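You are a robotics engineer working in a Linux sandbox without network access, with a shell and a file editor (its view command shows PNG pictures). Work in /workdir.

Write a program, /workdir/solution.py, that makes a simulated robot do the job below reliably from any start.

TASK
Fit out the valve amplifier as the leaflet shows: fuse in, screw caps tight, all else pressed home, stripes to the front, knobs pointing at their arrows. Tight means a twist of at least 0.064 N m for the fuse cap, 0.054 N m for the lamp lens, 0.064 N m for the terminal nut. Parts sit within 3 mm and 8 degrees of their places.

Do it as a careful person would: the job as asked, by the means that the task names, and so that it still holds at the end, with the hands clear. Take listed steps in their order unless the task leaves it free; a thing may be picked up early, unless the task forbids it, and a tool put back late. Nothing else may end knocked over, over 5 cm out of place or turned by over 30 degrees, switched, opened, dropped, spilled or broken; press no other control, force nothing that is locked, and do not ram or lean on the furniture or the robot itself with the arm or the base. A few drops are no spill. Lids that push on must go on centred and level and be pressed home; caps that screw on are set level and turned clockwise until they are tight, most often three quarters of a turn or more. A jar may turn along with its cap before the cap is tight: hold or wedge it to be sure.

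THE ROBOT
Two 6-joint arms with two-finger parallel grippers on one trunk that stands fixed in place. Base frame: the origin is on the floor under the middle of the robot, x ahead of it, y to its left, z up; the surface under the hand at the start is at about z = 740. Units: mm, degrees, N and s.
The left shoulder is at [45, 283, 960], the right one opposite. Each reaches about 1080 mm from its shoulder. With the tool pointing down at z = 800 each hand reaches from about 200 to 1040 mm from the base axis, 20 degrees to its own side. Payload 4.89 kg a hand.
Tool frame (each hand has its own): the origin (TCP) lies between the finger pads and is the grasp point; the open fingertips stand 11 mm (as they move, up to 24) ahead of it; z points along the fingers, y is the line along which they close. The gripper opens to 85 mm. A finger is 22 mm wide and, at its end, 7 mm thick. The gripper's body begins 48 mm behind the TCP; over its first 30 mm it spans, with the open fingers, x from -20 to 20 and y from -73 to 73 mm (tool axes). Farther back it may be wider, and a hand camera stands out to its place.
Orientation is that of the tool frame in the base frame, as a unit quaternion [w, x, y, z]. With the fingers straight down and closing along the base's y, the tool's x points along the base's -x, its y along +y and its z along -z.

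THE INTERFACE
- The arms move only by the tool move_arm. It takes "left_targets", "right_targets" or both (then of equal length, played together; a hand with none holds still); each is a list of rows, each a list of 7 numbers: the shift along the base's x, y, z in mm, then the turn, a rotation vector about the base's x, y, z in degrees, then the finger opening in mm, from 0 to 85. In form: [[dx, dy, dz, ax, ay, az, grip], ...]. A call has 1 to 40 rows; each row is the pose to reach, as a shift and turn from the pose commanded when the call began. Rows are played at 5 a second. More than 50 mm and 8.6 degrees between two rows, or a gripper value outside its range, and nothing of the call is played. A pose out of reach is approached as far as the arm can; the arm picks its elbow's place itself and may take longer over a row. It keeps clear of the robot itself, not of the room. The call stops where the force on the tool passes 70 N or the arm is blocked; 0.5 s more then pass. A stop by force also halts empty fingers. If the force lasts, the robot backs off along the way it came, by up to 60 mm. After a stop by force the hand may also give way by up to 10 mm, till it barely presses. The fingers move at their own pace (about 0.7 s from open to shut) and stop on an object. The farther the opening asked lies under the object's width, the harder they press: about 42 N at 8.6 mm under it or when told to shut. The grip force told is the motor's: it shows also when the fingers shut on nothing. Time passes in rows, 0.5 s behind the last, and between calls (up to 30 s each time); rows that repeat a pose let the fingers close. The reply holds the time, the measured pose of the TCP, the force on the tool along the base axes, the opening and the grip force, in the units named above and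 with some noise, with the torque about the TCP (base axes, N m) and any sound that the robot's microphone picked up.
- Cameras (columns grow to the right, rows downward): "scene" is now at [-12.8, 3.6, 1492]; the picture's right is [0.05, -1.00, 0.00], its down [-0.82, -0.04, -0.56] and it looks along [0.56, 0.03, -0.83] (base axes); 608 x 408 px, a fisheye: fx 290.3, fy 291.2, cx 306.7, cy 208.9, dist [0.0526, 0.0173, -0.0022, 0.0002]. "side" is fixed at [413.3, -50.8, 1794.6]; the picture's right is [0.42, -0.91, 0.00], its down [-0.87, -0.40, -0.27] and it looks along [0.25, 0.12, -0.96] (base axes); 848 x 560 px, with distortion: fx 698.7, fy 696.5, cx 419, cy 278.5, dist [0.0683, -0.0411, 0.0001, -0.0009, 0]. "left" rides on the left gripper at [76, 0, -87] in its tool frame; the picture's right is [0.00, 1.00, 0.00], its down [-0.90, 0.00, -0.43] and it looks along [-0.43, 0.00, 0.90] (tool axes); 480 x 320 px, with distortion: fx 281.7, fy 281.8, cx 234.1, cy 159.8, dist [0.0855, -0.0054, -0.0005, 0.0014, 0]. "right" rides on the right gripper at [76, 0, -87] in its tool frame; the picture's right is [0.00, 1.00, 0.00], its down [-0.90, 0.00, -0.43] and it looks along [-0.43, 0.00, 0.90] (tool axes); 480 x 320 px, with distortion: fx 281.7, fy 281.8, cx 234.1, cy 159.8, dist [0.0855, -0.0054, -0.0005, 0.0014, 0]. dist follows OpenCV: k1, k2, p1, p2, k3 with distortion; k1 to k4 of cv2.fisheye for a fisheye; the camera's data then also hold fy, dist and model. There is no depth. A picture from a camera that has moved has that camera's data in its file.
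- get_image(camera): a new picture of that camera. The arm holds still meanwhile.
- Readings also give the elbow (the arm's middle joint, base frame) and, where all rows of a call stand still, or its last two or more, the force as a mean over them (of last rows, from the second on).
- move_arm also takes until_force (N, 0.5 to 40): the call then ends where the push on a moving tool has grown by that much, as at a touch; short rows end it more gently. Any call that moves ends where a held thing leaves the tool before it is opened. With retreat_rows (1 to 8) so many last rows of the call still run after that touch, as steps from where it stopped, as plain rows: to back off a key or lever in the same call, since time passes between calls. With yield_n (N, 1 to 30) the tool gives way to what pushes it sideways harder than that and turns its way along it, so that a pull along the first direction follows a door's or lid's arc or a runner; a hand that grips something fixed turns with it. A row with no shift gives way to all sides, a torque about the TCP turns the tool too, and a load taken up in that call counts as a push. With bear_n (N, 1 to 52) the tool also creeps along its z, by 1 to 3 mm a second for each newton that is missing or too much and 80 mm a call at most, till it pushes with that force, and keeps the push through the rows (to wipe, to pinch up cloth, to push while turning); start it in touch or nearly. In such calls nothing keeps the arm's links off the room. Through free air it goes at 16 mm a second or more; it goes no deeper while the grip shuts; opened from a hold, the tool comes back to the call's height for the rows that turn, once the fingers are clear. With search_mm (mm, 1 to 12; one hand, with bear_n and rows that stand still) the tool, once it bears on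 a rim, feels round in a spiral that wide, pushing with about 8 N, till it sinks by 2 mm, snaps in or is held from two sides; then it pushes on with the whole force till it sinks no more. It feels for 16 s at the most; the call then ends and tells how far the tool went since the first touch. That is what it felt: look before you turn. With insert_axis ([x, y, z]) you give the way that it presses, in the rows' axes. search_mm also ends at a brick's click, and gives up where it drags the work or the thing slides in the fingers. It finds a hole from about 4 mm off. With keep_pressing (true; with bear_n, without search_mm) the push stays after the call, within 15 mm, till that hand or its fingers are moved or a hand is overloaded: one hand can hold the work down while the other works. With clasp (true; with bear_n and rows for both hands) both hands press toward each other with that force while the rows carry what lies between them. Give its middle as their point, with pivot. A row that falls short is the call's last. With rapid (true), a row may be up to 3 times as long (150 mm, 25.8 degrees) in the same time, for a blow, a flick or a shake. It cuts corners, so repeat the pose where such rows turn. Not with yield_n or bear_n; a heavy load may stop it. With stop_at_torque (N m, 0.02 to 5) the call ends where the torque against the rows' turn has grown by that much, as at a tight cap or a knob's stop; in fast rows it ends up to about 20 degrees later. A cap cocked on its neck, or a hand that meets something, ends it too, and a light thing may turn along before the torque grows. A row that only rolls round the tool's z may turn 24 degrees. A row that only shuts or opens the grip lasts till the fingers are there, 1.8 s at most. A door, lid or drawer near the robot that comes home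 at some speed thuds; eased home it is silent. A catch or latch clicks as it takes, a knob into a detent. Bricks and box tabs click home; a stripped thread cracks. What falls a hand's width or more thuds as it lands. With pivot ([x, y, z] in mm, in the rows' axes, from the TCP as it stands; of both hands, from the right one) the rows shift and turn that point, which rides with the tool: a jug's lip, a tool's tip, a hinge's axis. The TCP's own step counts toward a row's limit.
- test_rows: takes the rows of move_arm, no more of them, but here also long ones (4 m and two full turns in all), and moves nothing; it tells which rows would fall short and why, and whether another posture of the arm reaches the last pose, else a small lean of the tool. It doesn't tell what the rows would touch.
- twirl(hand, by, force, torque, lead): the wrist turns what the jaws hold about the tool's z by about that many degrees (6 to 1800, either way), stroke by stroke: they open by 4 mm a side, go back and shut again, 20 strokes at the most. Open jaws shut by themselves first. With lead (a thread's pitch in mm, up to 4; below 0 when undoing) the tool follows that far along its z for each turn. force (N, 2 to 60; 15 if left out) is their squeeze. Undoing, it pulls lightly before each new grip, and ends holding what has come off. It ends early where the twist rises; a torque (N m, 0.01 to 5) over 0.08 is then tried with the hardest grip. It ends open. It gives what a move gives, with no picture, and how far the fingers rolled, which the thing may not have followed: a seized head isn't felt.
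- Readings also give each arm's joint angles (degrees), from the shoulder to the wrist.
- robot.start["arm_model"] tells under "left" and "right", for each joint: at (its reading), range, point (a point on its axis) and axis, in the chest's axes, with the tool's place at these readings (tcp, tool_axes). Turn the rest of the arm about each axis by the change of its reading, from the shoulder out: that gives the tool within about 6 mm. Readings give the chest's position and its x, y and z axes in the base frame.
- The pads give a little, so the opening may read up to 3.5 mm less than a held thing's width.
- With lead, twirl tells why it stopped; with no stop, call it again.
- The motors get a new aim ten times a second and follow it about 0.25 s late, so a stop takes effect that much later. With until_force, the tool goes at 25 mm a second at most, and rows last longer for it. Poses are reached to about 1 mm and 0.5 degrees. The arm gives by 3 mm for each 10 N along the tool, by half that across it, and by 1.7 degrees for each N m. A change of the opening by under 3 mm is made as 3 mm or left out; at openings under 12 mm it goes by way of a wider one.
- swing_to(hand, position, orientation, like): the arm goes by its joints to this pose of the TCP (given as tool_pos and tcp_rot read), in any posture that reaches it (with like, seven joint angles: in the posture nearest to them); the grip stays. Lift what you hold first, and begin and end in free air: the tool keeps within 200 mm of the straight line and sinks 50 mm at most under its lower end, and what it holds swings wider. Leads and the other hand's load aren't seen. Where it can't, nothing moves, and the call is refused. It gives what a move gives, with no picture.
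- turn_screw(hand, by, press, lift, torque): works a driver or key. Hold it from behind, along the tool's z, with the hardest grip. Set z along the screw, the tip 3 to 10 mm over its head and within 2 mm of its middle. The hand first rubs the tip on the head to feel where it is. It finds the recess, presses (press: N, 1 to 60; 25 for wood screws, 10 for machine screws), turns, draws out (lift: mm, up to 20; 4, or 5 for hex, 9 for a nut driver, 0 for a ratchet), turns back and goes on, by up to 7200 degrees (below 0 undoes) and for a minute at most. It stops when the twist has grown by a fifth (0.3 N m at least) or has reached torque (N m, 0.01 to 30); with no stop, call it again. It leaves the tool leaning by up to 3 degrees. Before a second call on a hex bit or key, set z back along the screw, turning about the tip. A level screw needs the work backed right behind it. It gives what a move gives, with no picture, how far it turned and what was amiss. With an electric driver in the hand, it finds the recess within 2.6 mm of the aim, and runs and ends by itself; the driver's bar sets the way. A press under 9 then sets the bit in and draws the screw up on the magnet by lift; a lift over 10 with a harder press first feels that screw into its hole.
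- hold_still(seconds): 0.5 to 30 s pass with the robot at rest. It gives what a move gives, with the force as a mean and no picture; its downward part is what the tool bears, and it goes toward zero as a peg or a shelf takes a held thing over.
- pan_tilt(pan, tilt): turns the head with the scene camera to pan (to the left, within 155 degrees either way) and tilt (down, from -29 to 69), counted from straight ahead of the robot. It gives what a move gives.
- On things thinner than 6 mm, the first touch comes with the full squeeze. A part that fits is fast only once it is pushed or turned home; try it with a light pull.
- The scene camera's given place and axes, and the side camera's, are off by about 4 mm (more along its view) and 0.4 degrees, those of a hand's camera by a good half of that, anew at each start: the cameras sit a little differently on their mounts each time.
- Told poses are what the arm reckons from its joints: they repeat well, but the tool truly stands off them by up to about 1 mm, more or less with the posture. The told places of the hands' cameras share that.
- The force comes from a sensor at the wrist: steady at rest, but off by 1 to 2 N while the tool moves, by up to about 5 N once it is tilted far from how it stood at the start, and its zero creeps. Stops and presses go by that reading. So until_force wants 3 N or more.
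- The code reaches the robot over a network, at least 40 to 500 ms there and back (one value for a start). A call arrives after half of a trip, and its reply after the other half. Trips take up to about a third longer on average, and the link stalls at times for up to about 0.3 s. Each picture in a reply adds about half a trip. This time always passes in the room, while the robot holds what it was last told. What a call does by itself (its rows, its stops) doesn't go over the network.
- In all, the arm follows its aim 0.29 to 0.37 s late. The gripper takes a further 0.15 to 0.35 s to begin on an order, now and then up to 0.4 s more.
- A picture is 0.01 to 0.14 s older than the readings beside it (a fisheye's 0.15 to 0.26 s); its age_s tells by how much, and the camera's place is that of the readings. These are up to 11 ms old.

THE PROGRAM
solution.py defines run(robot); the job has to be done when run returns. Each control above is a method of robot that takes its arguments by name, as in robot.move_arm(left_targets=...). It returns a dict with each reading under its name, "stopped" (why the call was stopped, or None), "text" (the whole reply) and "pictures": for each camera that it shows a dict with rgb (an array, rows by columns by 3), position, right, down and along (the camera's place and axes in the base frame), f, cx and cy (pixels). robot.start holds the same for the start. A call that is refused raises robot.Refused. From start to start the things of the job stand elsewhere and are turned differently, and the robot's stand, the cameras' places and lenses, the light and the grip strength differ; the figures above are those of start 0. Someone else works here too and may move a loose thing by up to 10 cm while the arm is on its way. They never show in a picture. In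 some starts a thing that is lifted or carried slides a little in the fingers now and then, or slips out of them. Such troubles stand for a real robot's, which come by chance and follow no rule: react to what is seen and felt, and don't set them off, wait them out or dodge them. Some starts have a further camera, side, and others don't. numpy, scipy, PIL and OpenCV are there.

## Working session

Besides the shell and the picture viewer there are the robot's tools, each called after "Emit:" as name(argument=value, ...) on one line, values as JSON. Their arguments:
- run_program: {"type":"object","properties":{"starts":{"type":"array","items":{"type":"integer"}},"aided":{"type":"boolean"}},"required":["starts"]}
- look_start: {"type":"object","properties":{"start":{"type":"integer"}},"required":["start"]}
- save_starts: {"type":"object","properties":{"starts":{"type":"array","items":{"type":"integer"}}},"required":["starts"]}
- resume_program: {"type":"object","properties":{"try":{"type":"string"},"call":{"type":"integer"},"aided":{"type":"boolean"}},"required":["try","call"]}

Start 0 reads:
t: 0.0
left_tool_pos: [508.0, 234.9, 1065.4]
left_tcp_rot: [-0.001, 0.0, 1.0, -0.002]
left_contact_force: [0.0, 0.0, 0.0]
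left_moment: [0.0, 0.0, 0.0]
left_finger_gap: 85.0
left_grip_force: 0.1
left_joint angles: [6.3, -2.5, 0.0, 103.8, 101.2, 89.7, 6.3]
left_elbow: [40.9, 415.1, 1385.0]
right_tool_pos: [556.7, -229.8, 1037.6]
right_tcp_rot: [0.0, 0.0, 1.0, 0.0]
right_contact_force: [0.0, 0.0, 0.0]
right_moment: [0.0, 0.0, 0.0]
right_finger_gap: 85.0
right_grip_force: 0.0
right_joint angles: [6.4, 5.0, 0.0, 100.4, 105.3, 90.0, 6.4]
right_elbow: [96.1, -409.0, 1382.8]
chest position: [-0.1, -0.1, 960.1]
chest axes: [[1.0, 0.0, 0.0], [0.0, 1.0, 0.0], [0.0, 0.0, 1.0]]
head pan, tilt: [2.8, 55.7]
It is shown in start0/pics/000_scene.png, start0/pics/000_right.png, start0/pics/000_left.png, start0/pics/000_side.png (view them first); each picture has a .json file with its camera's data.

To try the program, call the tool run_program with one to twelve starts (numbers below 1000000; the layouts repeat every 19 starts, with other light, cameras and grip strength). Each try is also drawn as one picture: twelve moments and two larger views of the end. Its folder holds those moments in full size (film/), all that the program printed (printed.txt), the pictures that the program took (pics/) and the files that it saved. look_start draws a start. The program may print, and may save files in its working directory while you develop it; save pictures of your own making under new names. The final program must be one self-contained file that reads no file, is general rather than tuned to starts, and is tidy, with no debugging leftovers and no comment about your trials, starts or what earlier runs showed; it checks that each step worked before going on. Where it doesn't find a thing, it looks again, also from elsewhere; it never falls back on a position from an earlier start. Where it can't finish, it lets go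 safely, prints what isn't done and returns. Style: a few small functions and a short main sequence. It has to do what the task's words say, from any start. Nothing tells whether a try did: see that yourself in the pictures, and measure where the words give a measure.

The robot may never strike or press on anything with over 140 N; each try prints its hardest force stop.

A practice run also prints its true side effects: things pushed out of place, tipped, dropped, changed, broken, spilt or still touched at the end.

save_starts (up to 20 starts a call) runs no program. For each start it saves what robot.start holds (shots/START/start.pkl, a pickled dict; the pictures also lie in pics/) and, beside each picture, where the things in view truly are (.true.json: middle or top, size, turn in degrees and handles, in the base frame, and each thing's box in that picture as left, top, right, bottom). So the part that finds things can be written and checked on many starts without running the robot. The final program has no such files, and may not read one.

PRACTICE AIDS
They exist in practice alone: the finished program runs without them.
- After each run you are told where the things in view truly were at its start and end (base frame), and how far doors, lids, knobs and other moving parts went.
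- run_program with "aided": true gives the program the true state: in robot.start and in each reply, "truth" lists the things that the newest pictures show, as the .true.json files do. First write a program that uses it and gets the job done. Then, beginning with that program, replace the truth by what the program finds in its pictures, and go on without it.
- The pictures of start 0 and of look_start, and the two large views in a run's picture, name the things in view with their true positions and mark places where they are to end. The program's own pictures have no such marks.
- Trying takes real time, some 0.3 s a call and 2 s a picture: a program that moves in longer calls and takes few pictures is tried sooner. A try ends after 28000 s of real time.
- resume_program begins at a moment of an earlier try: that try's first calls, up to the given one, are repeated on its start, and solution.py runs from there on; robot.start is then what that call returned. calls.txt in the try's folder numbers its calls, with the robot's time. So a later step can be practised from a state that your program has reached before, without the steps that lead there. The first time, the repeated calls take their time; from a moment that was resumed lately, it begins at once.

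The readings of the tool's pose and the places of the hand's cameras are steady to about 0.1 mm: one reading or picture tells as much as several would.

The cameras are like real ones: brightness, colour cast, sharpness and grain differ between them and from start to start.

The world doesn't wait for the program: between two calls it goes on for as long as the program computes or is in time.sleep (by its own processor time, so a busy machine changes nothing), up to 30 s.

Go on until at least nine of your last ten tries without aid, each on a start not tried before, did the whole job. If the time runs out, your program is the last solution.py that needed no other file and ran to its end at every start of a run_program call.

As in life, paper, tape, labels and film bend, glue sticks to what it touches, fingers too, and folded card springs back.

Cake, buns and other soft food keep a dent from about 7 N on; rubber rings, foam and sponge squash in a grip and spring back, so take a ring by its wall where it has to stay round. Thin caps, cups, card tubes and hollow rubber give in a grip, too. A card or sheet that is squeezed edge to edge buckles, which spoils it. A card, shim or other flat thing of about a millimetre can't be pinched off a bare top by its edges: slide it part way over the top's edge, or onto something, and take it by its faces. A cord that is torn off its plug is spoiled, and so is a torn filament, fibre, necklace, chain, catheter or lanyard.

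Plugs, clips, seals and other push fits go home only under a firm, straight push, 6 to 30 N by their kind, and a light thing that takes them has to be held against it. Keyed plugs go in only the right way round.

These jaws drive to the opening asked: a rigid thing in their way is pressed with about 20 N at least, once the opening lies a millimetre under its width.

```bash
cd /workdir; ls -laR . | head -50; cat start0/pics/*.json; nproc; free -g; python3 -c "import cv2, scipy, numpy; print(cv2.__version__, scipy.__version__, numpy.__version__)"; python3 --version; pip list 2>/dev/null
```

```text
.:
total 16
drwxr-xr-x  4 agent agent 4096 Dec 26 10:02 .
drwxr-xr-x 22 root  root  4096 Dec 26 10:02 ..
drwxr-xr-x  2 agent agent 4096 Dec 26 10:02 pics
drwxr-xr-x  3 agent agent 4096 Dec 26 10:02 start0

./pics:
total 8
drwxr-xr-x 2 agent agent 4096 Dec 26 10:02 .
drwxr-xr-x 4 agent agent 4096 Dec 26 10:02 ..

./start0:
total 12
drwxr-xr-x 3 agent agent 4096 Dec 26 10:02 .
drwxr-xr-x 4 agent agent 4096 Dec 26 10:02 ..
drwxr-xr-x 2 agent agent 4096 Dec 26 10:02 pics

./start0/pics:
total 1544
drwxr-xr-x 2 agent agent   4096 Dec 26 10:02 .
drwxr-xr-x 3 agent agent   4096 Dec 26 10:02 ..
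-rw-r--r-- 1 agent agent    272 Jan  1  1970 000_left.json
-rw-r--r-- 1 agent agent 252594 Jan  1  1970 000_left.png
-rw-r--r-- 1 agent agent    272 Jan  1  1970 000_right.json
-rw-r--r-- 1 agent agent 191528 Jan  1  1970 000_right.png
-rw-r--r-- 1 agent agent    270 Jan  1  1970 000_scene.json
-rw-r--r-- 1 agent agent 377466 Jan  1  1970 000_scene.png
-rw-r--r-- 1 agent agent    274 Jan  1  1970 000_side.json
-rw-r--r-- 1 agent agent 726779 Jan  1  1970 000_side.png
{"position": [432.4, 235.0, 1152.3], "right": [-0.0001, 1.0, -0.0039], "down": [0.904, 0.0018, 0.4275], "along": [0.4275, -0.0035, -0.904], "f": 281.7, "cx": 234.1, "cy": 159.8, "fy": 281.8, "dist": [0.0855, -0.0054, -0.0005, 0.0014, 0], "model": "radial", "age_s": 0.034}{"position": [481.6, -229.8, 1124.5], "right": [-0.0002, 1.0, 0.0001], "down": [0.9031, 0.0001, 0.4294], "along": [0.4294, 0.0001, -0.9031], "f": 281.7, "cx": 234.1, "cy": 159.8, "fy": 281.8, "dist": [0.0855, -0.0054, -0.0005, 0.0014, 0], "model": "radial", "age_s": 0.05}{"position": [-12.8, 3.6, 1492.0], "right": [0.0494, -0.9988, 0.0], "down": [-0.8249, -0.0408, -0.5637], "along": [0.5631, 0.0279, -0.8259], "f": 290.3, "cx": 306.7, "cy": 208.9, "fy": 291.2, "dist": [0.0526, 0.0173, -0.0022, 0.0002], "model": "fisheye", "age_s": 0.184}{"position": [413.3, -50.8, 1794.6], "right": [0.4209, -0.9071, 0.0], "down": [-0.8726, -0.4049, -0.2733], "along": [0.2479, 0.115, -0.9619], "f": 698.7, "cx": 419.0, "cy": 278.5, "fy": 696.5, "dist": [0.0683, -0.0411, 0.0001, -0.0009, 0], "model": "radial", "age_s": 0.046}2
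               total        used        free      shared  buff/cache   available
Mem:               3           0           3           0           0           3
Swap:              0           0           0
4.12.0 1.16.1 2.3.5
Python 3.13.15
```

View /workdir/start0/pics/000_scene.png

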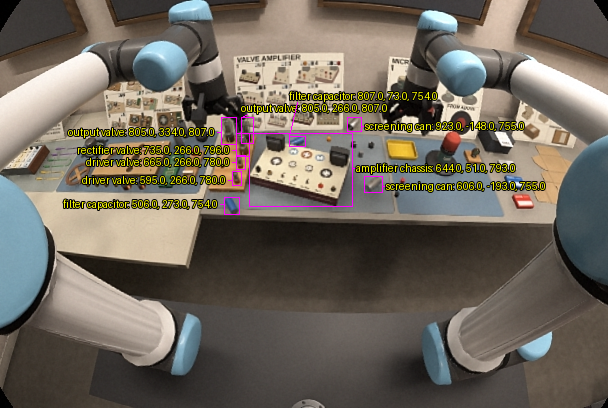

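View /workdir/start0/pics/000_right.png

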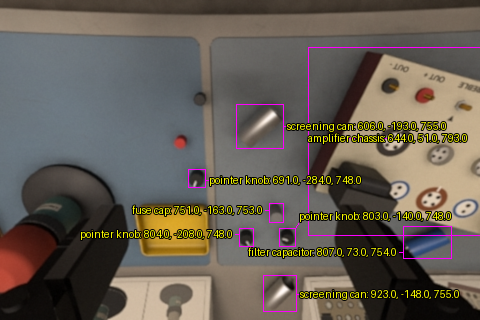

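View /workdir/start0/pics/000_left.png

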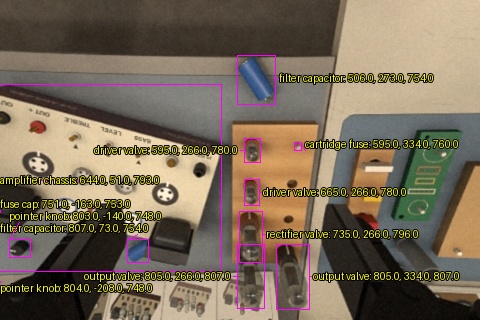

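View /workdir/start0/pics/000_side.png

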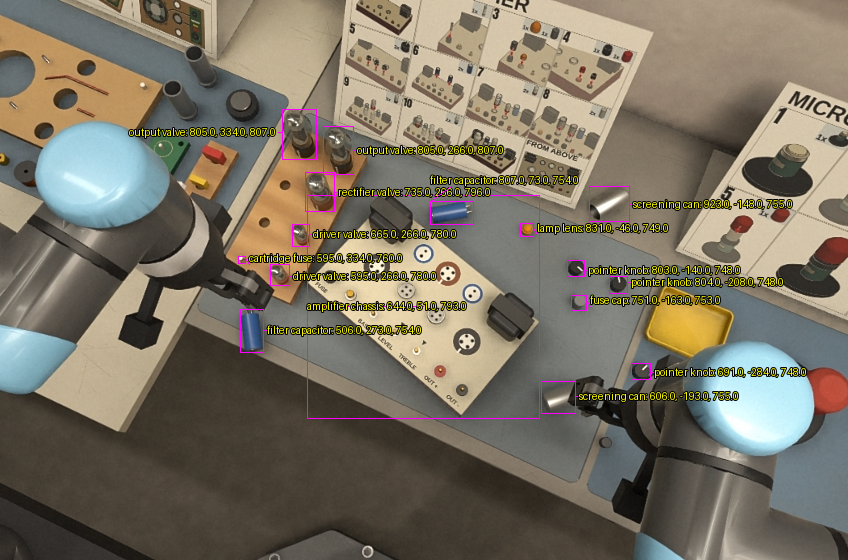

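Emit:
save_starts(starts=[0,1,2,3,4,5,6,7,8,9,10,11,12,13,14,15,16,17,18])

```text
shots/0: start.pkl, pics/000_scene.true.json, pics/000_right.true.json, pics/000_left.true.json, pics/000_side.true.json
shots/1: start.pkl, pics/000_scene.true.json, pics/000_right.true.json, pics/000_left.true.json, pics/000_side.true.json
shots/2: start.pkl, pics/000_scene.true.json, pics/000_right.true.json, pics/000_left.true.json, pics/000_side.true.json
shots/3: start.pkl, pics/000_scene.true.json, pics/000_right.true.json, pics/000_left.true.json, pics/000_side.true.json
shots/4: start.pkl, pics/000_scene.true.json, pics/000_right.true.json, pics/000_left.true.json, pics/000_side.true.json
shots/5: start.pkl, pics/000_scene.true.json, pics/000_right.true.json, pics/000_left.true.json, pics/000_side.true.json
shots/6: start.pkl, pics/000_scene.true.json, pics/000_right.true.json, pics/000_left.true.json, pics/000_side.true.json
shots/7: start.pkl, pics/000_scene.true.json, pics/000_right.true.json, pics/000_left.true.json, pics/000_side.true.json
shots/8: start.pkl, pics/000_scene.true.json, pics/000_right.true.json, pics/000_left.true.json, pics/000_side.true.json
shots/9: start.pkl, pics/000_scene.true.json, pics/000_right.true.json, pics/000_left.true.json, pics/000_side.true.json
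shots/10: start.pkl, pics/000_scene.true.json, pics/000_right.true.json, pics/000_left.true.json, pics/000_side.true.json
shots/11: start.pkl, pics/000_scene.true.json, pics/000_right.true.json, pics/000_left.true.json, pics/000_side.true.json
shots/12: start.pkl, pics/000_scene.true.json, pics/000_right.true.json, pics/000_left.true.json, pics/000_side.true.json
shots/13: start.pkl, pics/000_scene.true.json, pics/000_right.true.json, pics/000_left.true.json, pics/000_side.true.json
shots/14: start.pkl, pics/000_scene.true.json, pics/000_right.true.json, pics/000_left.true.json, pics/000_side.true.json
shots/15: start.pkl, pics/000_scene.true.json, pics/000_right.true.json, pics/000_left.true.json, pics/000_side.true.json
shots/16: start.pkl, pics/000_scene.true.json, pics/000_right.true.json, pics/000_left.true.json, pics/000_side.true.json
shots/17: start.pkl, pics/000_scene.true.json, pics/000_right.true.json, pics/000_left.true.json, pics/000_side.true.json
shots/18: start.pkl, pics/000_scene.true.json, pics/000_right.true.json, pics/000_left.true.json, pics/000_side.true.json
```

Emit:
look_start(start=1)

```text
t: 0.0
left_tool_pos: [673.7, 245.2, 1018.4]
left_tcp_rot: [-0.001, 0.0, 1.0, 0.0]
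left_contact_force: [0.0, 0.0, 0.0]
left_moment: [0.0, 0.0, 0.0]
left_finger_gap: 85.1
left_grip_force: 0.0
left_joint angles: [3.8, 19.9, 0.0, 84.7, 104.5, 90.0, 3.8]
left_elbow: [204.0, 403.9, 1360.0]
right_tool_pos: [591.0, -290.7, 1011.0]
right_tcp_rot: [0.001, 0.0, 1.0, -0.001]
right_contact_force: [0.0, 0.0, 0.0]
right_moment: [0.0, 0.0, 0.0]
right_finger_gap: 85.1
right_grip_force: 0.0
right_joint angles: [-0.5, 8.0, 0.0, 101.1, 109.1, 90.1, -0.5]
right_elbow: [118.9, -413.9, 1381.0]
chest position: [-0.1, -0.2, 960.1]
chest axes: [[1.0, 0.0, 0.0], [0.0, 1.0, 0.0], [0.0, 0.0, 1.0]]
head pan, tilt: [14.7, 60.8]
pictures: runs/002_start1/pics/000_scene.png, runs/002_start1/pics/000_right.png, runs/002_start1/pics/000_left.png, runs/002_start1/pics/000_side.png
```

```bash
cd /workdir; cat shots/0/pics/000_side.true.json; echo; python3 -c "
import pickle
d=pickle.load(open('shots/0/start.pkl','rb'))
for k,v in d.items():
    if k=='pictures':
        for c,p in v.items(): print(c,{a:(b if a!='rgb' else b.shape) for a,b in p.items()})
    else: print(k,repr(v))
"; ls shots/*/pics | head -40
```

```text
{"time_s": 0.0, "things": [{"name": "amplifier chassis", "centre": [644.0, 51.0, 793.0], "size": [300.0, 180.0, 106.0], "yaw": -106.0, "tilt": 0, "foot_top_z": [740.0, 846.0], "box": [307, 195, 539, 418]}, {"name": "cartridge fuse", "centre": [595.0, 334.0, 760.0], "size": [6.0, 6.0, 32.0], "yaw": 90.0, "tilt": 0, "foot_top_z": [744.0, 776.0], "box": [238, 256, 245, 263]}, {"name": "output valve", "centre": [805.0, 266.0, 807.0], "size": [43.0, 43.0, 122.0], "yaw": 90.0, "tilt": 0, "foot_top_z": [746.0, 868.0], "box": [323, 126, 353, 174]}, {"name": "output valve", "centre": [805.0, 334.0, 807.0], "size": [43.0, 43.0, 122.0], "yaw": 90.0, "tilt": 0, "foot_top_z": [746.0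, 868.0], "box": [282, 109, 316, 159]}, {"name": "rectifier valve", "centre": [735.0, 266.0, 796.0], "size": [34.0, 34.0, 100.0], "yaw": 90.0, "tilt": 0, "foot_top_z": [746.0, 846.0], "box": [305, 172, 334, 211]}, {"name": "driver valve", "centre": [595.0, 266.0, 780.0], "size": [21.0, 21.0, 60.0], "yaw": 90.0, "tilt": 0, "foot_top_z": [750.0, 810.0], "box": [270, 264, 289, 285]}, {"name": "driver valve", "centre": [665.0, 266.0, 780.0], "size": [21.0, 21.0, 60.0], "yaw": 90.0, "tilt": 0, "foot_top_z": [750.0, 810.0], "box": [292, 224, 309, 246]}, {"name": "filter capacitor", "centre": [807.0, 73.0, 754.0], "size": [27.0, 27.0, 65.0], "yaw": 50.0, "tilt": 90, "foot_top_z": [740.0, 767.0], "box": [430, 201, 473, 224]}, {"name": "filter capacitor", "centre": [506.0, 273.0, 754.0], "size": [27.0, 27.0, 65.0], "yaw": 125.0, "tilt": 90, "foot_top_z": [734.0, 773.0], "box": [240, 309, 263, 352]}, {"name": "screening can", "centre": [923.0, -148.0, 755.0], "size": [30.0, 30.0, 58.0], "yaw": 147.0, "tilt": 90, "foot_top_z": [740.0, 770.0], "box": [589, 186, 629, 221]}, {"name": "screening can", "centre": [606.0, -193.0, 755.0], "size": [30.0, 30.0, 58.0], "yaw": -46.0, "tilt": 90, "foot_top_z": [740.0, 770.0], "box": [541, 381, 575, 413]}, {"name": "pointer knob", "centre": [803.0, -140.0, 748.0], "size": [23.0, 23.0, 17.0], "yaw": 160.0, "tilt": 0, "foot_top_z": [740.0, 757.0], "box": [567, 260, 584, 276]}, {"name": "pointer knob", "centre": [691.0, -284.0, 748.0], "size": [23.0, 23.0, 17.0], "yaw": -111.0, "tilt": 0, "foot_top_z": [740.0, 757.0], "box": [631, 363, 650, 379]}, {"name": "pointer knob", "centre": [804.0, -208.0, 748.0], "size": [23.0, 23.0, 17.0], "yaw": -62.0, "tilt": 0, "foot_top_z": [740.0, 757.0], "box": [609, 276, 627, 293]}, {"name": "fuse cap", "centre": [751.0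, -163.0, 753.0], "size": [19.0, 19.0, 26.0], "yaw": -111.0, "tilt": 0, "foot_top_z": [740.0, 766.0], "box": [571, 295, 586, 310]}, {"name": "lamp lens", "centre": [831.0, -46.0, 749.0], "size": [18.0, 18.0, 18.0], "yaw": 180.0, "tilt": 0, "foot_top_z": [740.0, 758.0], "box": [520, 223, 533, 236]}]}
stopped None
text 't: 0.0\nleft_tool_pos: [508.0, 234.9, 1065.4]\nleft_tcp_rot: [-0.001, 0.0, 1.0, -0.002]\nleft_contact_force: [0.0, 0.0, 0.0]\nleft_moment: [0.0, 0.0, 0.0]\nleft_finger_gap: 85.0\nleft_grip_force: 0.1\nleft_joint angles: [6.3, -2.5, 0.0, 103.8, 101.2, 89.7, 6.3]\nleft_elbow: [40.9, 415.1, 1385.0]\nright_tool_pos: [556.7, -229.8, 1037.6]\nright_tcp_rot: [0.0, 0.0, 1.0, 0.0]\nright_contact_force: [0.0, 0.0, 0.0]\nright_moment: [0.0, 0.0, 0.0]\nright_finger_gap: 85.0\nright_grip_force: 0.0\nright_joint angles: [6.4, 5.0, 0.0, 100.4, 105.3, 90.0, 6.4]\nright_elbow: [96.1, -409.0, 1382.8]\nchest position: [-0.1, -0.1, 960.1]\nchest axes: [[1.0, 0.0, 0.0], [0.0, 1.0, 0.0], [0.0, 0.0, 1.0]]\nhead pan, tilt: [2.8, 55.7]'
t 0.0
left_tool_pos [508.0, 234.9, 1065.4]
left_tcp_rot [-0.001, 0.0, 1.0, -0.002]
left_contact_force [0.0, 0.0, 0.0]
left_moment [0.0, 0.0, 0.0]
left_finger_gap 85.0
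left_grip_force 0.1
left_joint angles [6.3, -2.5, 0.0, 103.8, 101.2, 89.7, 6.3]
left_elbow [40.9, 415.1, 1385.0]
right_tool_pos [556.7, -229.8, 1037.6]
right_tcp_rot [0.0, 0.0, 1.0, 0.0]
right_contact_force [0.0, 0.0, 0.0]
right_moment [0.0, 0.0, 0.0]
right_finger_gap 85.0
right_grip_force 0.0
right_joint angles [6.4, 5.0, 0.0, 100.4, 105.3, 90.0, 6.4]
right_elbow [96.1, -409.0, 1382.8]
chest position [-0.1, -0.1, 960.1]
chest axes [[1.0, 0.0, 0.0], [0.0, 1.0, 0.0], [0.0, 0.0, 1.0]]
head pan, tilt [2.8, 55.7]
scene {'position': array([ -12.8,    3.6, 1492. ]), 'right': array([ 0.0494, -0.9988,  0.    ]), 'down': array([-0.8249, -0.0408, -0.5637]), 'along': array([ 0.5631,  0.0279, -0.8259]), 'f': 290.3, 'cx': 306.7, 'cy': 208.9, 'fy': 291.2, 'dist': array([ 0.0526,  0.0173, -0.0022,  0.0002]), 'model': 'fisheye', 'age_s': 0.184, 'rgb': (408, 608, 3)}
right {'position': array([ 481.6, -229.8, 1124.5]), 'right': array([-2.e-04,  1.e+00,  1.e-04]), 'down': array([9.031e-01, 1.000e-04, 4.294e-01]), 'along': array([ 4.294e-01,  1.000e-04, -9.031e-01]), 'f': 281.7, 'cx': 234.1, 'cy': 159.8, 'fy': 281.8, 'dist': array([ 0.0855, -0.0054, -0.0005,  0.0014,  0.    ]), 'model': 'radial', 'age_s': 0.05, 'rgb': (320, 480, 3)}
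left {'position': array([ 432.4,  235. , 1152.3]), 'right': array([-1.0e-04,  1.0e+00, -3.9e-03]), 'down': array([0.904 , 0.0018, 0.4275]), 'along': array([ 0.4275, -0.0035, -0.904 ]), 'f': 281.7, 'cx': 234.1, 'cy': 159.8, 'fy': 281.8, 'dist': array([ 0.0855, -0.0054, -0.0005,  0.0014,  0.    ]), 'model': 'radial', 'age_s': 0.034, 'rgb': (320, 480, 3)}
side {'position': array([ 413.3,  -50.8, 1794.6]), 'right': array([ 0.4209, -0.9071,  0.    ]), 'down': array([-0.8726, -0.4049, -0.2733]), 'along': array([ 0.2479,  0.115 , -0.9619]), 'f': 698.7, 'cx': 419.0, 'cy': 278.5, 'fy': 696.5, 'dist': array([ 0.0683, -0.0411,  0.0001, -0.0009,  0.    ]), 'model': 'radial', 'age_s': 0.046, 'rgb': (560, 848, 3)}
arm_model {'left': {'at': [6.26, -2.46, 0.0, 103.79, 101.22, 89.74, 6.28], 'range': [[-170.0, 170.0], [-95.0, 112.0], [0.0, 0.0], [2.0, 164.0], [-66.0, 273.0], [-170.0, 170.0], [-175.0, 175.0]], 'point': [[60.0, 420.0, 0.0], [44.9, 282.8, 0.0], [44.9, 282.8, 0.0], [41.1, 415.0, 424.6], [423.2, 373.1, 347.6], [409.3, 246.9, 347.6], [508.5, 235.5, 247.4]], 'axis': [[0.0, 0.0, -1.0], [0.1091, 0.994, 0.0], [0.0, 0.0, 0.0], [0.1091, 0.994, 0.0], [-0.1091, -0.994, 0.0], [0.994, -0.1091, -0.0019], [0.0024, 0.0044, 1.0]], 'slides': [False, False, False, False, False, False, False], 'tcp': [508.1, 234.9, 105.4], 'tool_axes': [[-1.0, -0.0003, 0.0024], [-0.0003, 1.0, -0.0044], [-0.0024, -0.0044, -1.0]]}, 'right': {'at': [6.38, 4.97, 0.0, 100.36, 105.31, 90.01, 6.36], 'range': [[-170.0, 170.0], [-95.0, 112.0], [0.0, 0.0], [2.0, 164.0], [-66.0, 273.0], [-170.0, 170.0], [-175.0, 175.0]], 'point': [[60.0, -420.0, 0.0], [44.7, -282.9, 0.0], [44.7, -282.9, 0.0], [95.8, -408.9, 423.4], [471.5, -366.9, 319.7], [457.4, -240.7, 319.7], [556.7, -229.6, 219.7]], 'axis': [[0.0, 0.0, 1.0], [-0.1112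, 0.9938, 0.0], [0.0, 0.0, 0.0], [-0.1112, 0.9938, 0.0], [0.1112, -0.9938, 0.0], [-0.9938, -0.1112, 0.0005], [-0.0004, -0.0003, -1.0]], 'slides': [False, False, False, False, False, False, False], 'tcp': [556.7, -229.7, 77.7], 'tool_axes': [[-1.0, -0.0005, 0.0004], [-0.0005, 1.0, -0.0003], [-0.0004, -0.0003, -1.0]]}}
shots/0/pics:
000_left.json
000_left.png
000_left.true.json
000_right.json
000_right.png
000_right.true.json
000_scene.json
000_scene.png
000_scene.true.json
000_side.json
000_side.png
000_side.true.json

shots/1/pics:
000_left.json
000_left.png
000_left.true.json
000_right.json
000_right.png
000_right.true.json
000_scene.json
000_scene.png
000_scene.true.json
000_side.json
000_side.png
000_side.true.json

shots/10/pics:
000_left.json
000_left.png
000_left.true.json
000_right.json
000_right.png
000_right.true.json
000_scene.json
000_scene.png
000_scene.true.json
000_side.json
000_side.png
```

View /workdir/runs/002_start1/pics/000_side.png

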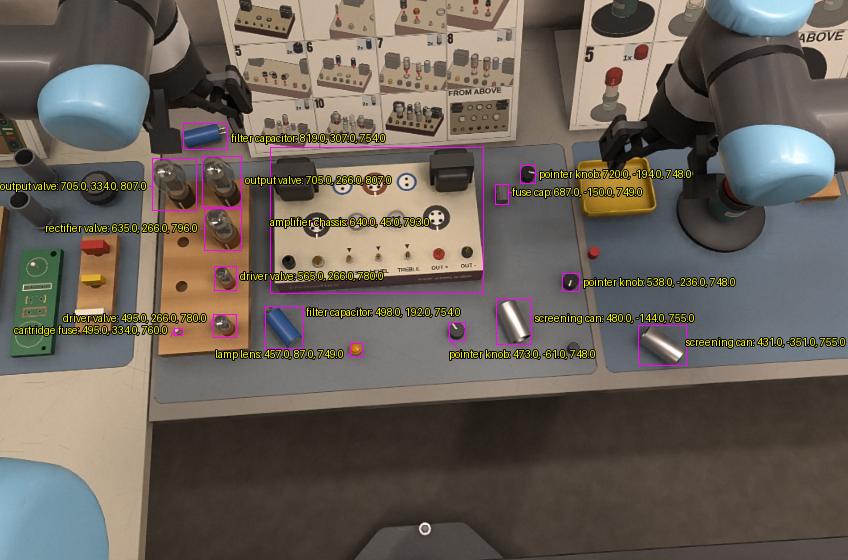

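View /workdir/shots/0/pics/000_side.png

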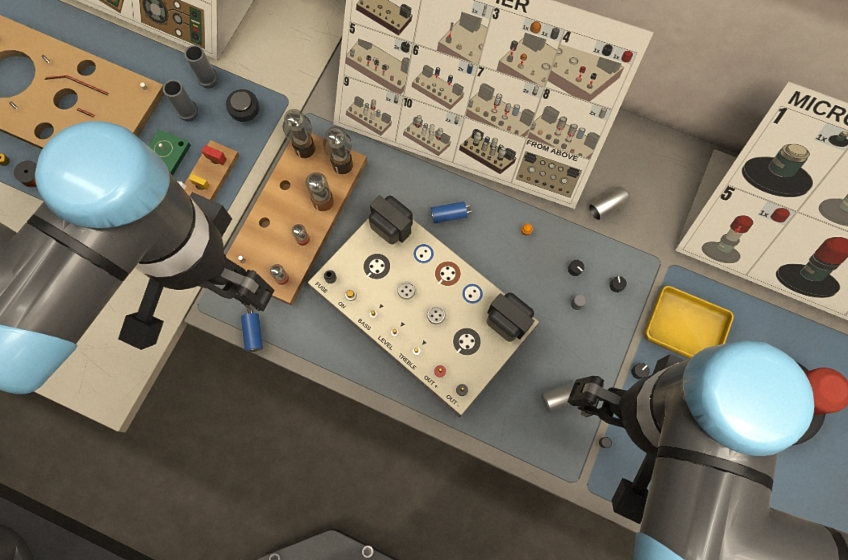

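```bash
cd /workdir; cat > lst.py <<'E'
import json,glob,pickle
for s in range(19):
    th={}
    for f in sorted(glob.glob(f'shots/{s}/pics/*.true.json')):
        for t in json.load(open(f))['things']:
            th[(t['name'],tuple(t['centre']))]=t
    d=pickle.load(open(f'shots/{s}/start.pkl','rb'))
    print('START',s,list(d['pictures']),d['left_tool_pos'],d['right_tool_pos'],d['head pan, tilt'],d['chest position'])
    for k in sorted(th):
        t=th[k]; print('   ',t['name'],t['centre'],t['size'],t['yaw'],t['tilt'],{a:b for a,b in t.items() if a not in('name','centre','size','yaw','tilt','box','foot_top_z')} or '')
E
python3 lst.py | grep -v -E "valve|cartridge" | head -300
```

```text
START 0 ['scene', 'right', 'left', 'side'] [508.0, 234.9, 1065.4] [556.7, -229.8, 1037.6] [2.8, 55.7] [-0.1, -0.1, 960.1]
    amplifier chassis [644.0, 51.0, 793.0] [300.0, 180.0, 106.0] -106.0 0 
    filter capacitor [506.0, 273.0, 754.0] [27.0, 27.0, 65.0] 125.0 90 
    filter capacitor [807.0, 73.0, 754.0] [27.0, 27.0, 65.0] 50.0 90 
    fuse cap [751.0, -163.0, 753.0] [19.0, 19.0, 26.0] -111.0 0 
    lamp lens [831.0, -46.0, 749.0] [18.0, 18.0, 18.0] 180.0 0 
    pointer knob [691.0, -284.0, 748.0] [23.0, 23.0, 17.0] -111.0 0 
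    pointer knob [803.0, -140.0, 748.0] [23.0, 23.0, 17.0] 160.0 0 
    pointer knob [804.0, -208.0, 748.0] [23.0, 23.0, 17.0] -62.0 0 
    screening can [606.0, -193.0, 755.0] [30.0, 30.0, 58.0] -46.0 90 
    screening can [923.0, -148.0, 755.0] [30.0, 30.0, 58.0] 147.0 90 
START 1 ['scene', 'right', 'left', 'side'] [673.7, 245.2, 1018.4] [591.0, -290.7, 1011.0] [14.7, 60.8] [-0.1, -0.2, 960.1]
    amplifier chassis [640.0, 45.0, 793.0] [300.0, 180.0, 106.0] -90.0 0 
    filter capacitor [498.0, 192.0, 754.0] [27.0, 27.0, 65.0] 126.0 90 
    filter capacitor [819.0, 307.0, 754.0] [27.0, 27.0, 65.0] 13.0 90 
    fuse cap [687.0, -150.0, 749.0] [19.0, 19.0, 26.0] -180.0 90 
    lamp lens [457.0, 87.0, 749.0] [18.0, 18.0, 18.0] -166.0 0 
    pointer knob [473.0, -61.0, 748.0] [23.0, 23.0, 17.0] -59.0 0 
    pointer knob [538.0, -236.0, 748.0] [23.0, 23.0, 17.0] 64.0 0 
    pointer knob [720.0, -194.0, 748.0] [23.0, 23.0, 17.0] 161.0 0 
    screening can [431.0, -351.0, 755.0] [30.0, 30.0, 58.0] 48.0 90 
    screening can [480.0, -144.0, 755.0] [30.0, 30.0, 58.0] -162.0 90 
START 2 ['scene', 'right', 'left', 'side'] [541.3, 143.6, 1064.5] [525.4, -403.9, 1078.2] [-6.2, 47.7] [0.0, 0.1, 960.0]
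    amplifier chassis [690.0, -105.0, 793.0] [300.0, 180.0, 106.0] -90.0 0 
    filter capacitor [517.0, 37.0, 754.0] [27.0, 27.0, 65.0] -111.0 90 
    filter capacitor [924.0, 172.0, 754.0] [27.0, 27.0, 65.0] 172.0 90 
    fuse cap [640.0, -421.0, 753.0] [19.0, 19.0, 26.0] -61.0 0 
    lamp lens [527.0, -61.0, 749.0] [18.0, 18.0, 18.0] -36.0 0 
    pointer knob [609.0, -314.0, 748.0] [23.0, 23.0, 17.0] -92.0 0 
    pointer knob [672.0, -302.0, 748.0] [23.0, 23.0, 17.0] 53.0 0 
    pointer knob [685.0, -353.0, 748.0] [23.0, 23.0, 17.0] -122.0 0 
    screening can [529.0, -293.0, 755.0] [30.0, 30.0, 58.0] -131.0 90 
    screening can [810.0, -188.0, 755.0] [30.0, 30.0, 58.0] -127.0 90 
START 3 ['scene', 'right', 'left', 'side'] [594.8, 382.8, 1053.6] [615.8, -162.3, 1016.4] [-0.1, 58.1] [-0.2, -0.1, 959.9]
    amplifier chassis [640.0, 95.0, 793.0] [300.0, 180.0, 106.0] -90.0 0 
    filter capacitor [494.0, 216.0, 754.0] [27.0, 27.0, 65.0] -177.0 90 
    filter capacitor [827.0, 356.0, 754.0] [27.0, 27.0, 65.0] -41.0 90 
    fuse cap [608.0, -113.0, 749.0] [19.0, 19.0, 26.0] -124.0 90 
    lamp lens [494.0, -67.0, 749.0] [18.0, 18.0, 18.0] -86.0 0 
    pointer knob [664.0, -114.0, 748.0] [23.0, 23.0, 17.0] -102.0 0 
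    pointer knob [681.0, -159.0, 748.0] [23.0, 23.0, 17.0] -71.0 0 
    pointer knob [766.0, -187.0, 748.0] [23.0, 23.0, 17.0] -118.0 0 
    screening can [415.0, -157.0, 755.0] [30.0, 30.0, 58.0] -67.0 90 
    screening can [518.0, -256.0, 755.0] [30.0, 30.0, 58.0] 153.0 90 
START 4 ['scene', 'right', 'left', 'side'] [512.7, 320.5, 1101.4] [530.9, -180.1, 1103.7] [34.0, 49.7] [0.1, 0.0, 959.9]
    amplifier chassis [640.0, 95.0, 793.0] [300.0, 180.0, 106.0] -90.0 0 
    filter capacitor [413.0, 366.0, 754.0] [27.0, 27.0, 65.0] 163.0 90 
    filter capacitor [473.0, 75.0, 754.0] [27.0, 27.0, 65.0] -73.0 90 
    fuse cap [499.0, -178.0, 753.0] [19.0, 19.0, 26.0] -104.0 0 
    lamp lens [687.0, -137.0, 749.0] [18.0, 18.0, 18.0] -94.0 0 
    pointer knob [590.0, -136.0, 748.0] [23.0, 23.0, 17.0] -106.0 0 
    pointer knob [636.0, -97.0, 748.0] [23.0, 23.0, 17.0] 56.0 0 
    pointer knob [696.0, -179.0, 748.0] [23.0, 23.0, 17.0] -102.0 0 
    screening can [443.0, -88.0, 755.0] [30.0, 30.0, 58.0] -104.0 90 
    screening can [508.0, -114.0, 755.0] [30.0, 30.0, 58.0] -87.0 90 
START 5 ['scene', 'right', 'left', 'side'] [642.0, 363.0, 1105.6] [554.4, -81.5, 1042.8] [6.8, 47.7] [0.1, -0.0, 960.2]
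    amplifier chassis [690.0, 95.0, 793.0] [300.0, 180.0, 106.0] -90.0 0 
    filter capacitor [478.0, 327.0, 754.0] [27.0, 27.0, 65.0] 27.0 90 
    filter capacitor [479.0, 191.0, 754.0] [27.0, 27.0, 65.0] 43.0 90 
    fuse cap [557.0, -191.0, 753.0] [19.0, 19.0, 26.0] -99.0 0 
    lamp lens [616.0, -124.0, 749.0] [18.0, 18.0, 18.0] -53.0 0 
    pointer knob [664.0, -156.0, 748.0] [23.0, 23.0, 17.0] -91.0 0 
    pointer knob [699.0, -85.0, 748.0] [23.0, 23.0, 17.0] -92.0 0 
    pointer knob [706.0, -152.0, 748.0] [23.0, 23.0, 17.0] -92.0 0 
    screening can [629.0, -265.0, 755.0] [30.0, 30.0, 58.0] 71.0 90 
    screening can [761.0, -130.0, 755.0] [30.0, 30.0, 58.0] 87.0 90 
START 6 ['scene', 'right', 'left', 'side'] [546.3, 126.0, 1061.8] [527.7, -385.4, 1095.4] [-10.7, 45.2] [-0.0, -0.1, 960.1]
    amplifier chassis [765.0, -103.0, 793.0] [300.0, 180.0, 106.0] -172.0 0 
    filter capacitor [562.0, -31.0, 754.0] [27.0, 27.0, 65.0] 36.0 90 
    filter capacitor [974.0, 192.0, 754.0] [27.0, 27.0, 65.0] 94.0 90 
    fuse cap [747.0, -448.0, 749.0] [19.0, 19.0, 26.0] 84.0 90 
    lamp lens [576.0, -348.0, 749.0] [18.0, 18.0, 18.0] 44.0 0 
    pointer knob [692.0, -247.0, 748.0] [23.0, 23.0, 17.0] -61.0 0 
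    pointer knob [788.0, -354.0, 748.0] [23.0, 23.0, 17.0] -60.0 0 
    pointer knob [927.0, -352.0, 748.0] [23.0, 23.0, 17.0] -67.0 0 
    screening can [588.0, -263.0, 755.0] [30.0, 30.0, 58.0] -39.0 90 
    screening can [854.0, -328.0, 755.0] [30.0, 30.0, 58.0] 77.0 90 
START 7 ['scene', 'right', 'left', 'side'] [598.5, 319.7, 1100.1] [637.8, -261.7, 1026.5] [-9.4, 53.5] [-0.1, -0.0, 959.9]
    amplifier chassis [690.0, 95.0, 793.0] [300.0, 180.0, 106.0] -90.0 0 
    filter capacitor [478.0, 357.0, 754.0] [27.0, 27.0, 65.0] 129.0 90 
    filter capacitor [485.0, 44.0, 754.0] [27.0, 27.0, 65.0] -180.0 90 
    fuse cap [545.0, -189.0, 753.0] [19.0, 19.0, 26.0] -74.0 0 
    lamp lens [547.0, 32.0, 749.0] [18.0, 18.0, 18.0] -38.0 0 
    pointer knob [556.0, -11.0, 748.0] [23.0, 23.0, 17.0] -102.0 0 
    pointer knob [560.0, -138.0, 748.0] [23.0, 23.0, 17.0] 105.0 0 
    pointer knob [705.0, -124.0, 748.0] [23.0, 23.0, 17.0] -110.0 0 
    screening can [545.0, -290.0, 755.0] [30.0, 30.0, 58.0] 139.0 90 
    screening can [783.0, -158.0, 755.0] [30.0, 30.0, 58.0] -13.0 90 
START 8 ['scene', 'right', 'left', 'side'] [556.1, 285.5, 1044.9] [635.1, -324.9, 1091.4] [-16.0, 47.1] [0.1, -0.2, 960.0]
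    amplifier chassis [645.0, 0.0, 793.0] [300.0, 180.0, 106.0] -159.0 0 
    filter capacitor [549.0, 166.0, 754.0] [27.0, 27.0, 65.0] -100.0 90 
    filter capacitor [624.0, 170.0, 753.0] [27.0, 27.0, 65.0] -90.0 90 
    fuse cap [591.0, -211.0, 753.0] [19.0, 19.0, 26.0] -103.0 0 
    lamp lens [551.0, -193.0, 749.0] [18.0, 18.0, 18.0] -21.0 0 
    pointer knob [714.0, -255.0, 748.0] [23.0, 23.0, 17.0] -97.0 0 
    pointer knob [733.0, -170.0, 748.0] [23.0, 23.0, 17.0] -93.0 0 
    pointer knob [780.0, -172.0, 748.0] [23.0, 23.0, 17.0] 147.0 0 
    screening can [530.0, -251.0, 755.0] [30.0, 30.0, 58.0] 18.0 90 
    screening can [788.0, -246.0, 755.0] [30.0, 30.0, 58.0] -117.0 90 
START 9 ['scene', 'right', 'left', 'side'] [570.8, 348.7, 1031.1] [535.5, -165.8, 1069.5] [-0.7, 47.3] [0.0, 0.1, 960.1]
    amplifier chassis [562.0, 34.0, 793.0] [300.0, 180.0, 106.0] -157.0 0 
    filter capacitor [437.0, 214.0, 753.0] [27.0, 27.0, 65.0] -128.0 90 
    filter capacitor [767.0, 308.0, 754.0] [27.0, 27.0, 65.0] 0.0 90 
    fuse cap [535.0, -140.0, 753.0] [19.0, 19.0, 26.0] -85.0 0 
    lamp lens [763.0, -57.0, 749.0] [18.0, 18.0, 18.0] -158.0 0 
    pointer knob [528.0, -194.0, 748.0] [23.0, 23.0, 17.0] 130.0 0 
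    pointer knob [633.0, -237.0, 748.0] [23.0, 23.0, 17.0] -88.0 0 
    pointer knob [640.0, -178.0, 748.0] [23.0, 23.0, 17.0] 21.0 0 
    screening can [524.0, -320.0, 755.0] [30.0, 30.0, 58.0] 129.0 90 
    screening can [716.0, -233.0, 755.0] [30.0, 30.0, 58.0] -175.0 90 
START 10 ['scene', 'right', 'left', 'side'] [549.2, 113.6, 1023.5] [530.7, -334.8, 1053.4] [-14.3, 54.2] [-0.2, 0.1, 960.1]
    amplifier chassis [640.0, -55.0, 793.0] [300.0, 180.0, 106.0] -90.0 0 
    filter capacitor [459.0, -7.0, 754.0] [27.0, 27.0, 65.0] -151.0 90 
    filter capacitor [490.0, 71.0, 754.0] [27.0, 27.0, 65.0] -44.0 90 
    fuse cap [498.0, -374.0, 749.0] [19.0, 19.0, 26.0] 80.0 90 
    lamp lens [766.0, -165.0, 749.0] [18.0, 18.0, 18.0] -67.0 0 
    pointer knob [556.0, -255.0, 748.0] [23.0, 23.0, 17.0] -88.0 0 
    pointer knob [667.0, -287.0, 748.0] [23.0, 23.0, 17.0] -93.0 0 
    pointer knob [713.0, -278.0, 748.0] [23.0, 23.0, 17.0] -84.0 0 
    screening can [457.0, -132.0, 755.0] [30.0, 30.0, 58.0] -174.0 90 
    screening can [495.0, -249.0, 755.0] [30.0, 30.0, 58.0] -139.0 90 
START 11 ['scene', 'right', 'left', 'side'] [545.0, 131.5, 1023.3] [576.7, -336.5, 1098.4] [-6.7, 48.3] [0.0, -0.1, 960.0]
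    amplifier chassis [708.0, -57.0, 793.0] [300.0, 180.0, 106.0] -92.0 0 
    filter capacitor [462.0, 165.0, 754.0] [27.0, 27.0, 65.0] -169.0 90 
    filter capacitor [504.0, 27.0, 754.0] [27.0, 27.0, 65.0] 126.0 90 
    fuse cap [632.0, -314.0, 753.0] [19.0, 19.0, 26.0] -104.0 0 
    lamp lens [506.0, -49.0, 749.0] [18.0, 18.0, 18.0] -107.0 0 
    pointer knob [577.0, -321.0, 748.0] [23.0, 23.0, 17.0] -129.0 0 
    pointer knob [691.0, -328.0, 748.0] [23.0, 23.0, 17.0] -83.0 0 
    pointer knob [708.0, -279.0, 748.0] [23.0, 23.0, 17.0] -73.0 0 
    screening can [544.0, -190.0, 755.0] [30.0, 30.0, 58.0] 58.0 90 
    screening can [779.0, -300.0, 755.0] [30.0, 30.0, 58.0] 140.0 90 
START 12 ['scene', 'right', 'left', 'side'] [544.0, 266.2, 1010.9] [541.5, -144.7, 1012.3] [9.0, 47.9] [-0.1, 0.1, 959.9]
    amplifier chassis [685.0, 72.0, 793.0] [300.0, 180.0, 106.0] -91.0 0 
    filter capacitor [456.0, 139.0, 753.0] [27.0, 27.0, 65.0] 97.0 90 
    filter capacitor [521.0, 16.0, 754.0] [27.0, 27.0, 65.0] 82.0 90 
    fuse cap [690.0, -241.0, 753.0] [19.0, 19.0, 26.0] -84.0 0 
    lamp lens [563.0, -292.0, 749.0] [18.0, 18.0, 18.0] -81.0 0 
    pointer knob [559.0, -179.0, 748.0] [23.0, 23.0, 17.0] -82.0 0 
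    pointer knob [630.0, -189.0, 748.0] [23.0, 23.0, 17.0] 25.0 0 
    pointer knob [695.0, -201.0, 748.0] [23.0, 23.0, 17.0] -86.0 0 
    screening can [525.0, -93.0, 755.0] [30.0, 30.0, 58.0] -99.0 90 
    screening can [764.0, -154.0, 755.0] [30.0, 30.0, 58.0] -36.0 90 
START 13 ['scene', 'right', 'left', 'side'] [630.1, 245.3, 1111.4] [574.9, -267.2, 1104.0] [22.0, 57.9] [0.0, -0.1, 959.9]
    amplifier chassis [740.0, 45.0, 793.0] [300.0, 180.0, 106.0] -90.0 0 
    filter capacitor [542.0, 311.0, 754.0] [27.0, 27.0, 65.0] 122.0 90 
    filter capacitor [557.0, 135.0, 754.0] [27.0, 27.0, 65.0] -102.0 90 
    fuse cap [757.0, -141.0, 753.0] [19.0, 19.0, 26.0] -121.0 0 
    lamp lens [802.0, -165.0, 749.0] [18.0, 18.0, 18.0] -85.0 0 
    pointer knob [578.0, -111.0, 748.0] [23.0, 23.0, 17.0] -93.0 0 
    pointer knob [743.0, -184.0, 748.0] [23.0, 23.0, 17.0] -159.0 0 
    pointer knob [747.0, -231.0, 748.0] [23.0, 23.0, 17.0] -83.0 0 
    screening can [570.0, 43.0, 755.0] [30.0, 30.0, 58.0] 143.0 90 
    screening can [624.0, -171.0, 755.0] [30.0, 30.0, 58.0] -98.0 90 
START 14 ['scene', 'right', 'left', 'side'] [513.5, 223.7, 1093.9] [542.1, -141.9, 1022.5] [-2.8, 51.4] [-0.1, 0.1, 960.3]
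    amplifier chassis [711.0, 57.0, 793.0] [300.0, 180.0, 106.0] 99.0 0 
    filter capacitor [479.0, 98.0, 754.0] [27.0, 27.0, 65.0] 22.0 90 
    filter capacitor [491.0, 233.0, 754.0] [27.0, 27.0, 65.0] 24.0 90 
    fuse cap [499.0, -227.0, 753.0] [19.0, 19.0, 26.0] -63.0 0 
    lamp lens [526.0, -19.0, 749.0] [18.0, 18.0, 18.0] -78.0 0 
    pointer knob [672.0, -196.0, 748.0] [23.0, 23.0, 17.0] 175.0 0 
    pointer knob [676.0, -138.0, 748.0] [23.0, 23.0, 17.0] -85.0 0 
    pointer knob [809.0, -150.0, 748.0] [23.0, 23.0, 17.0] -101.0 0 
    screening can [523.0, -133.0, 755.0] [30.0, 30.0, 58.0] -123.0 90 
    screening can [618.0, -324.0, 755.0] [30.0, 30.0, 58.0] -136.0 90 
START 15 ['scene', 'right', 'left', 'side'] [533.1, 172.3, 1099.0] [659.2, -220.8, 1017.9] [-6.3, 58.6] [0.0, -0.1, 960.0]
    amplifier chassis [618.0, -34.0, 793.0] [300.0, 180.0, 106.0] -2.0 0 
    filter capacitor [436.0, 177.0, 754.0] [27.0, 27.0, 65.0] 175.0 90 
    filter capacitor [687.0, 100.0, 754.0] [27.0, 27.0, 65.0] -120.0 90 
    fuse cap [510.0, -318.0, 749.0] [19.0, 19.0, 26.0] -160.0 90 
    lamp lens [621.0, -315.0, 749.0] [18.0, 18.0, 18.0] -96.0 0 
    pointer knob [577.0, -225.0, 748.0] [23.0, 23.0, 17.0] -99.0 0 
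    pointer knob [723.0, -187.0, 748.0] [23.0, 23.0, 17.0] -153.0 0 
    pointer knob [747.0, -250.0, 748.0] [23.0, 23.0, 17.0] -23.0 0 
    screening can [540.0, -420.0, 755.0] [30.0, 30.0, 58.0] -3.0 90 
    screening can [588.0, -174.0, 755.0] [30.0, 30.0, 58.0] -4.0 90 
START 16 ['scene', 'right', 'left', 'side'] [517.8, 214.1, 1072.3] [535.2, -166.2, 1061.2] [-3.3, 46.2] [0.0, -0.1, 960.0]
    amplifier chassis [777.0, 58.0, 793.0] [300.0, 180.0, 106.0] 96.0 0 
    filter capacitor [573.0, 4.0, 754.0] [27.0, 27.0, 65.0] 27.0 90 
    filter capacitor [933.0, 330.0, 754.0] [27.0, 27.0, 65.0] -141.0 90 
    fuse cap [738.0, -130.0, 753.0] [19.0, 19.0, 26.0] -121.0 0 
    lamp lens [632.0, 83.0, 749.0] [18.0, 18.0, 18.0] 122.0 0 
    pointer knob [560.0, -144.0, 748.0] [23.0, 23.0, 17.0] -57.0 0 
    pointer knob [728.0, -186.0, 748.0] [23.0, 23.0, 17.0] -73.0 0 
    pointer knob [842.0, -238.0, 748.0] [23.0, 23.0, 17.0] -80.0 0 
    screening can [591.0, -238.0, 755.0] [30.0, 30.0, 58.0] -54.0 90 
    screening can [920.0, -228.0, 755.0] [30.0, 30.0, 58.0] -4.0 90 
START 17 ['scene', 'right', 'left', 'side'] [527.9, 189.0, 1034.0] [571.5, -207.1, 1073.9] [-2.6, 45.5] [-0.1, -0.1, 959.9]
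    amplifier chassis [740.0, -5.0, 793.0] [300.0, 180.0, 106.0] -90.0 0 
    filter capacitor [531.0, 112.0, 754.0] [27.0, 27.0, 65.0] -169.0 90 
    filter capacitor [545.0, 8.0, 754.0] [27.0, 27.0, 65.0] -41.0 90 
    fuse cap [599.0, -231.0, 753.0] [19.0, 19.0, 26.0] -97.0 0 
    lamp lens [691.0, -270.0, 749.0] [18.0, 18.0, 18.0] 180.0 0 
    pointer knob [660.0, -222.0, 748.0] [23.0, 23.0, 17.0] -114.0 0 
    pointer knob [718.0, -196.0, 748.0] [23.0, 23.0, 17.0] -92.0 0 
    pointer knob [825.0, -234.0, 748.0] [23.0, 23.0, 17.0] -70.0 0 
    screening can [536.0, -219.0, 755.0] [30.0, 30.0, 58.0] 131.0 90 
    screening can [572.0, -428.0, 755.0] [30.0, 30.0, 58.0] -98.0 90 
START 18 ['scene', 'right', 'left', 'side'] [629.0, 264.1, 1046.1] [604.0, -269.9, 1030.5] [-2.2, 44.1] [0.0, -0.0, 960.3]
    amplifier chassis [744.0, 53.0, 793.0] [300.0, 180.0, 106.0] 8.0 0 
    filter capacitor [561.0, 218.0, 754.0] [27.0, 27.0, 65.0] 99.0 90 
    filter capacitor [785.0, 284.0, 781.0] [27.0, 27.0, 65.0] 90.0 0 
    fuse cap [801.0, -191.0, 753.0] [19.0, 19.0, 26.0] -65.0 0 
    lamp lens [863.0, -187.0, 749.0] [18.0, 18.0, 18.0] -88.0 0 
    pointer knob [702.0, -243.0, 748.0] [23.0, 23.0, 17.0] -77.0 0 
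    pointer knob [776.0, -247.0, 748.0] [23.0, 23.0, 17.0] -73.0 0 
    pointer knob [905.0, -224.0, 748.0] [23.0, 23.0, 17.0] -88.0 0 
    screening can [654.0, -173.0, 755.0] [30.0, 30.0, 58.0] 68.0 90 
    screening can [785.0, -130.0, 755.0] [30.0, 30.0, 58.0] -107.0 90 
```

```bash
cd /workdir; python3 - <<'E'
import cv2,numpy as np
for k,rg in enumerate([range(0,6),range(6,12),range(12,19)]):
    ims=[cv2.imread(f'shots/{s}/pics/000_side.png') for s in rg]
    ims=[i if i is not None else np.zeros((560,848,3),np.uint8) for i in ims][:6]
    cv2.imwrite(f'pics/side{k}.png',np.vstack([np.hstack(ims[i:i+2]) for i in (0,2,4)]))
E
```

```text
(no output)
```

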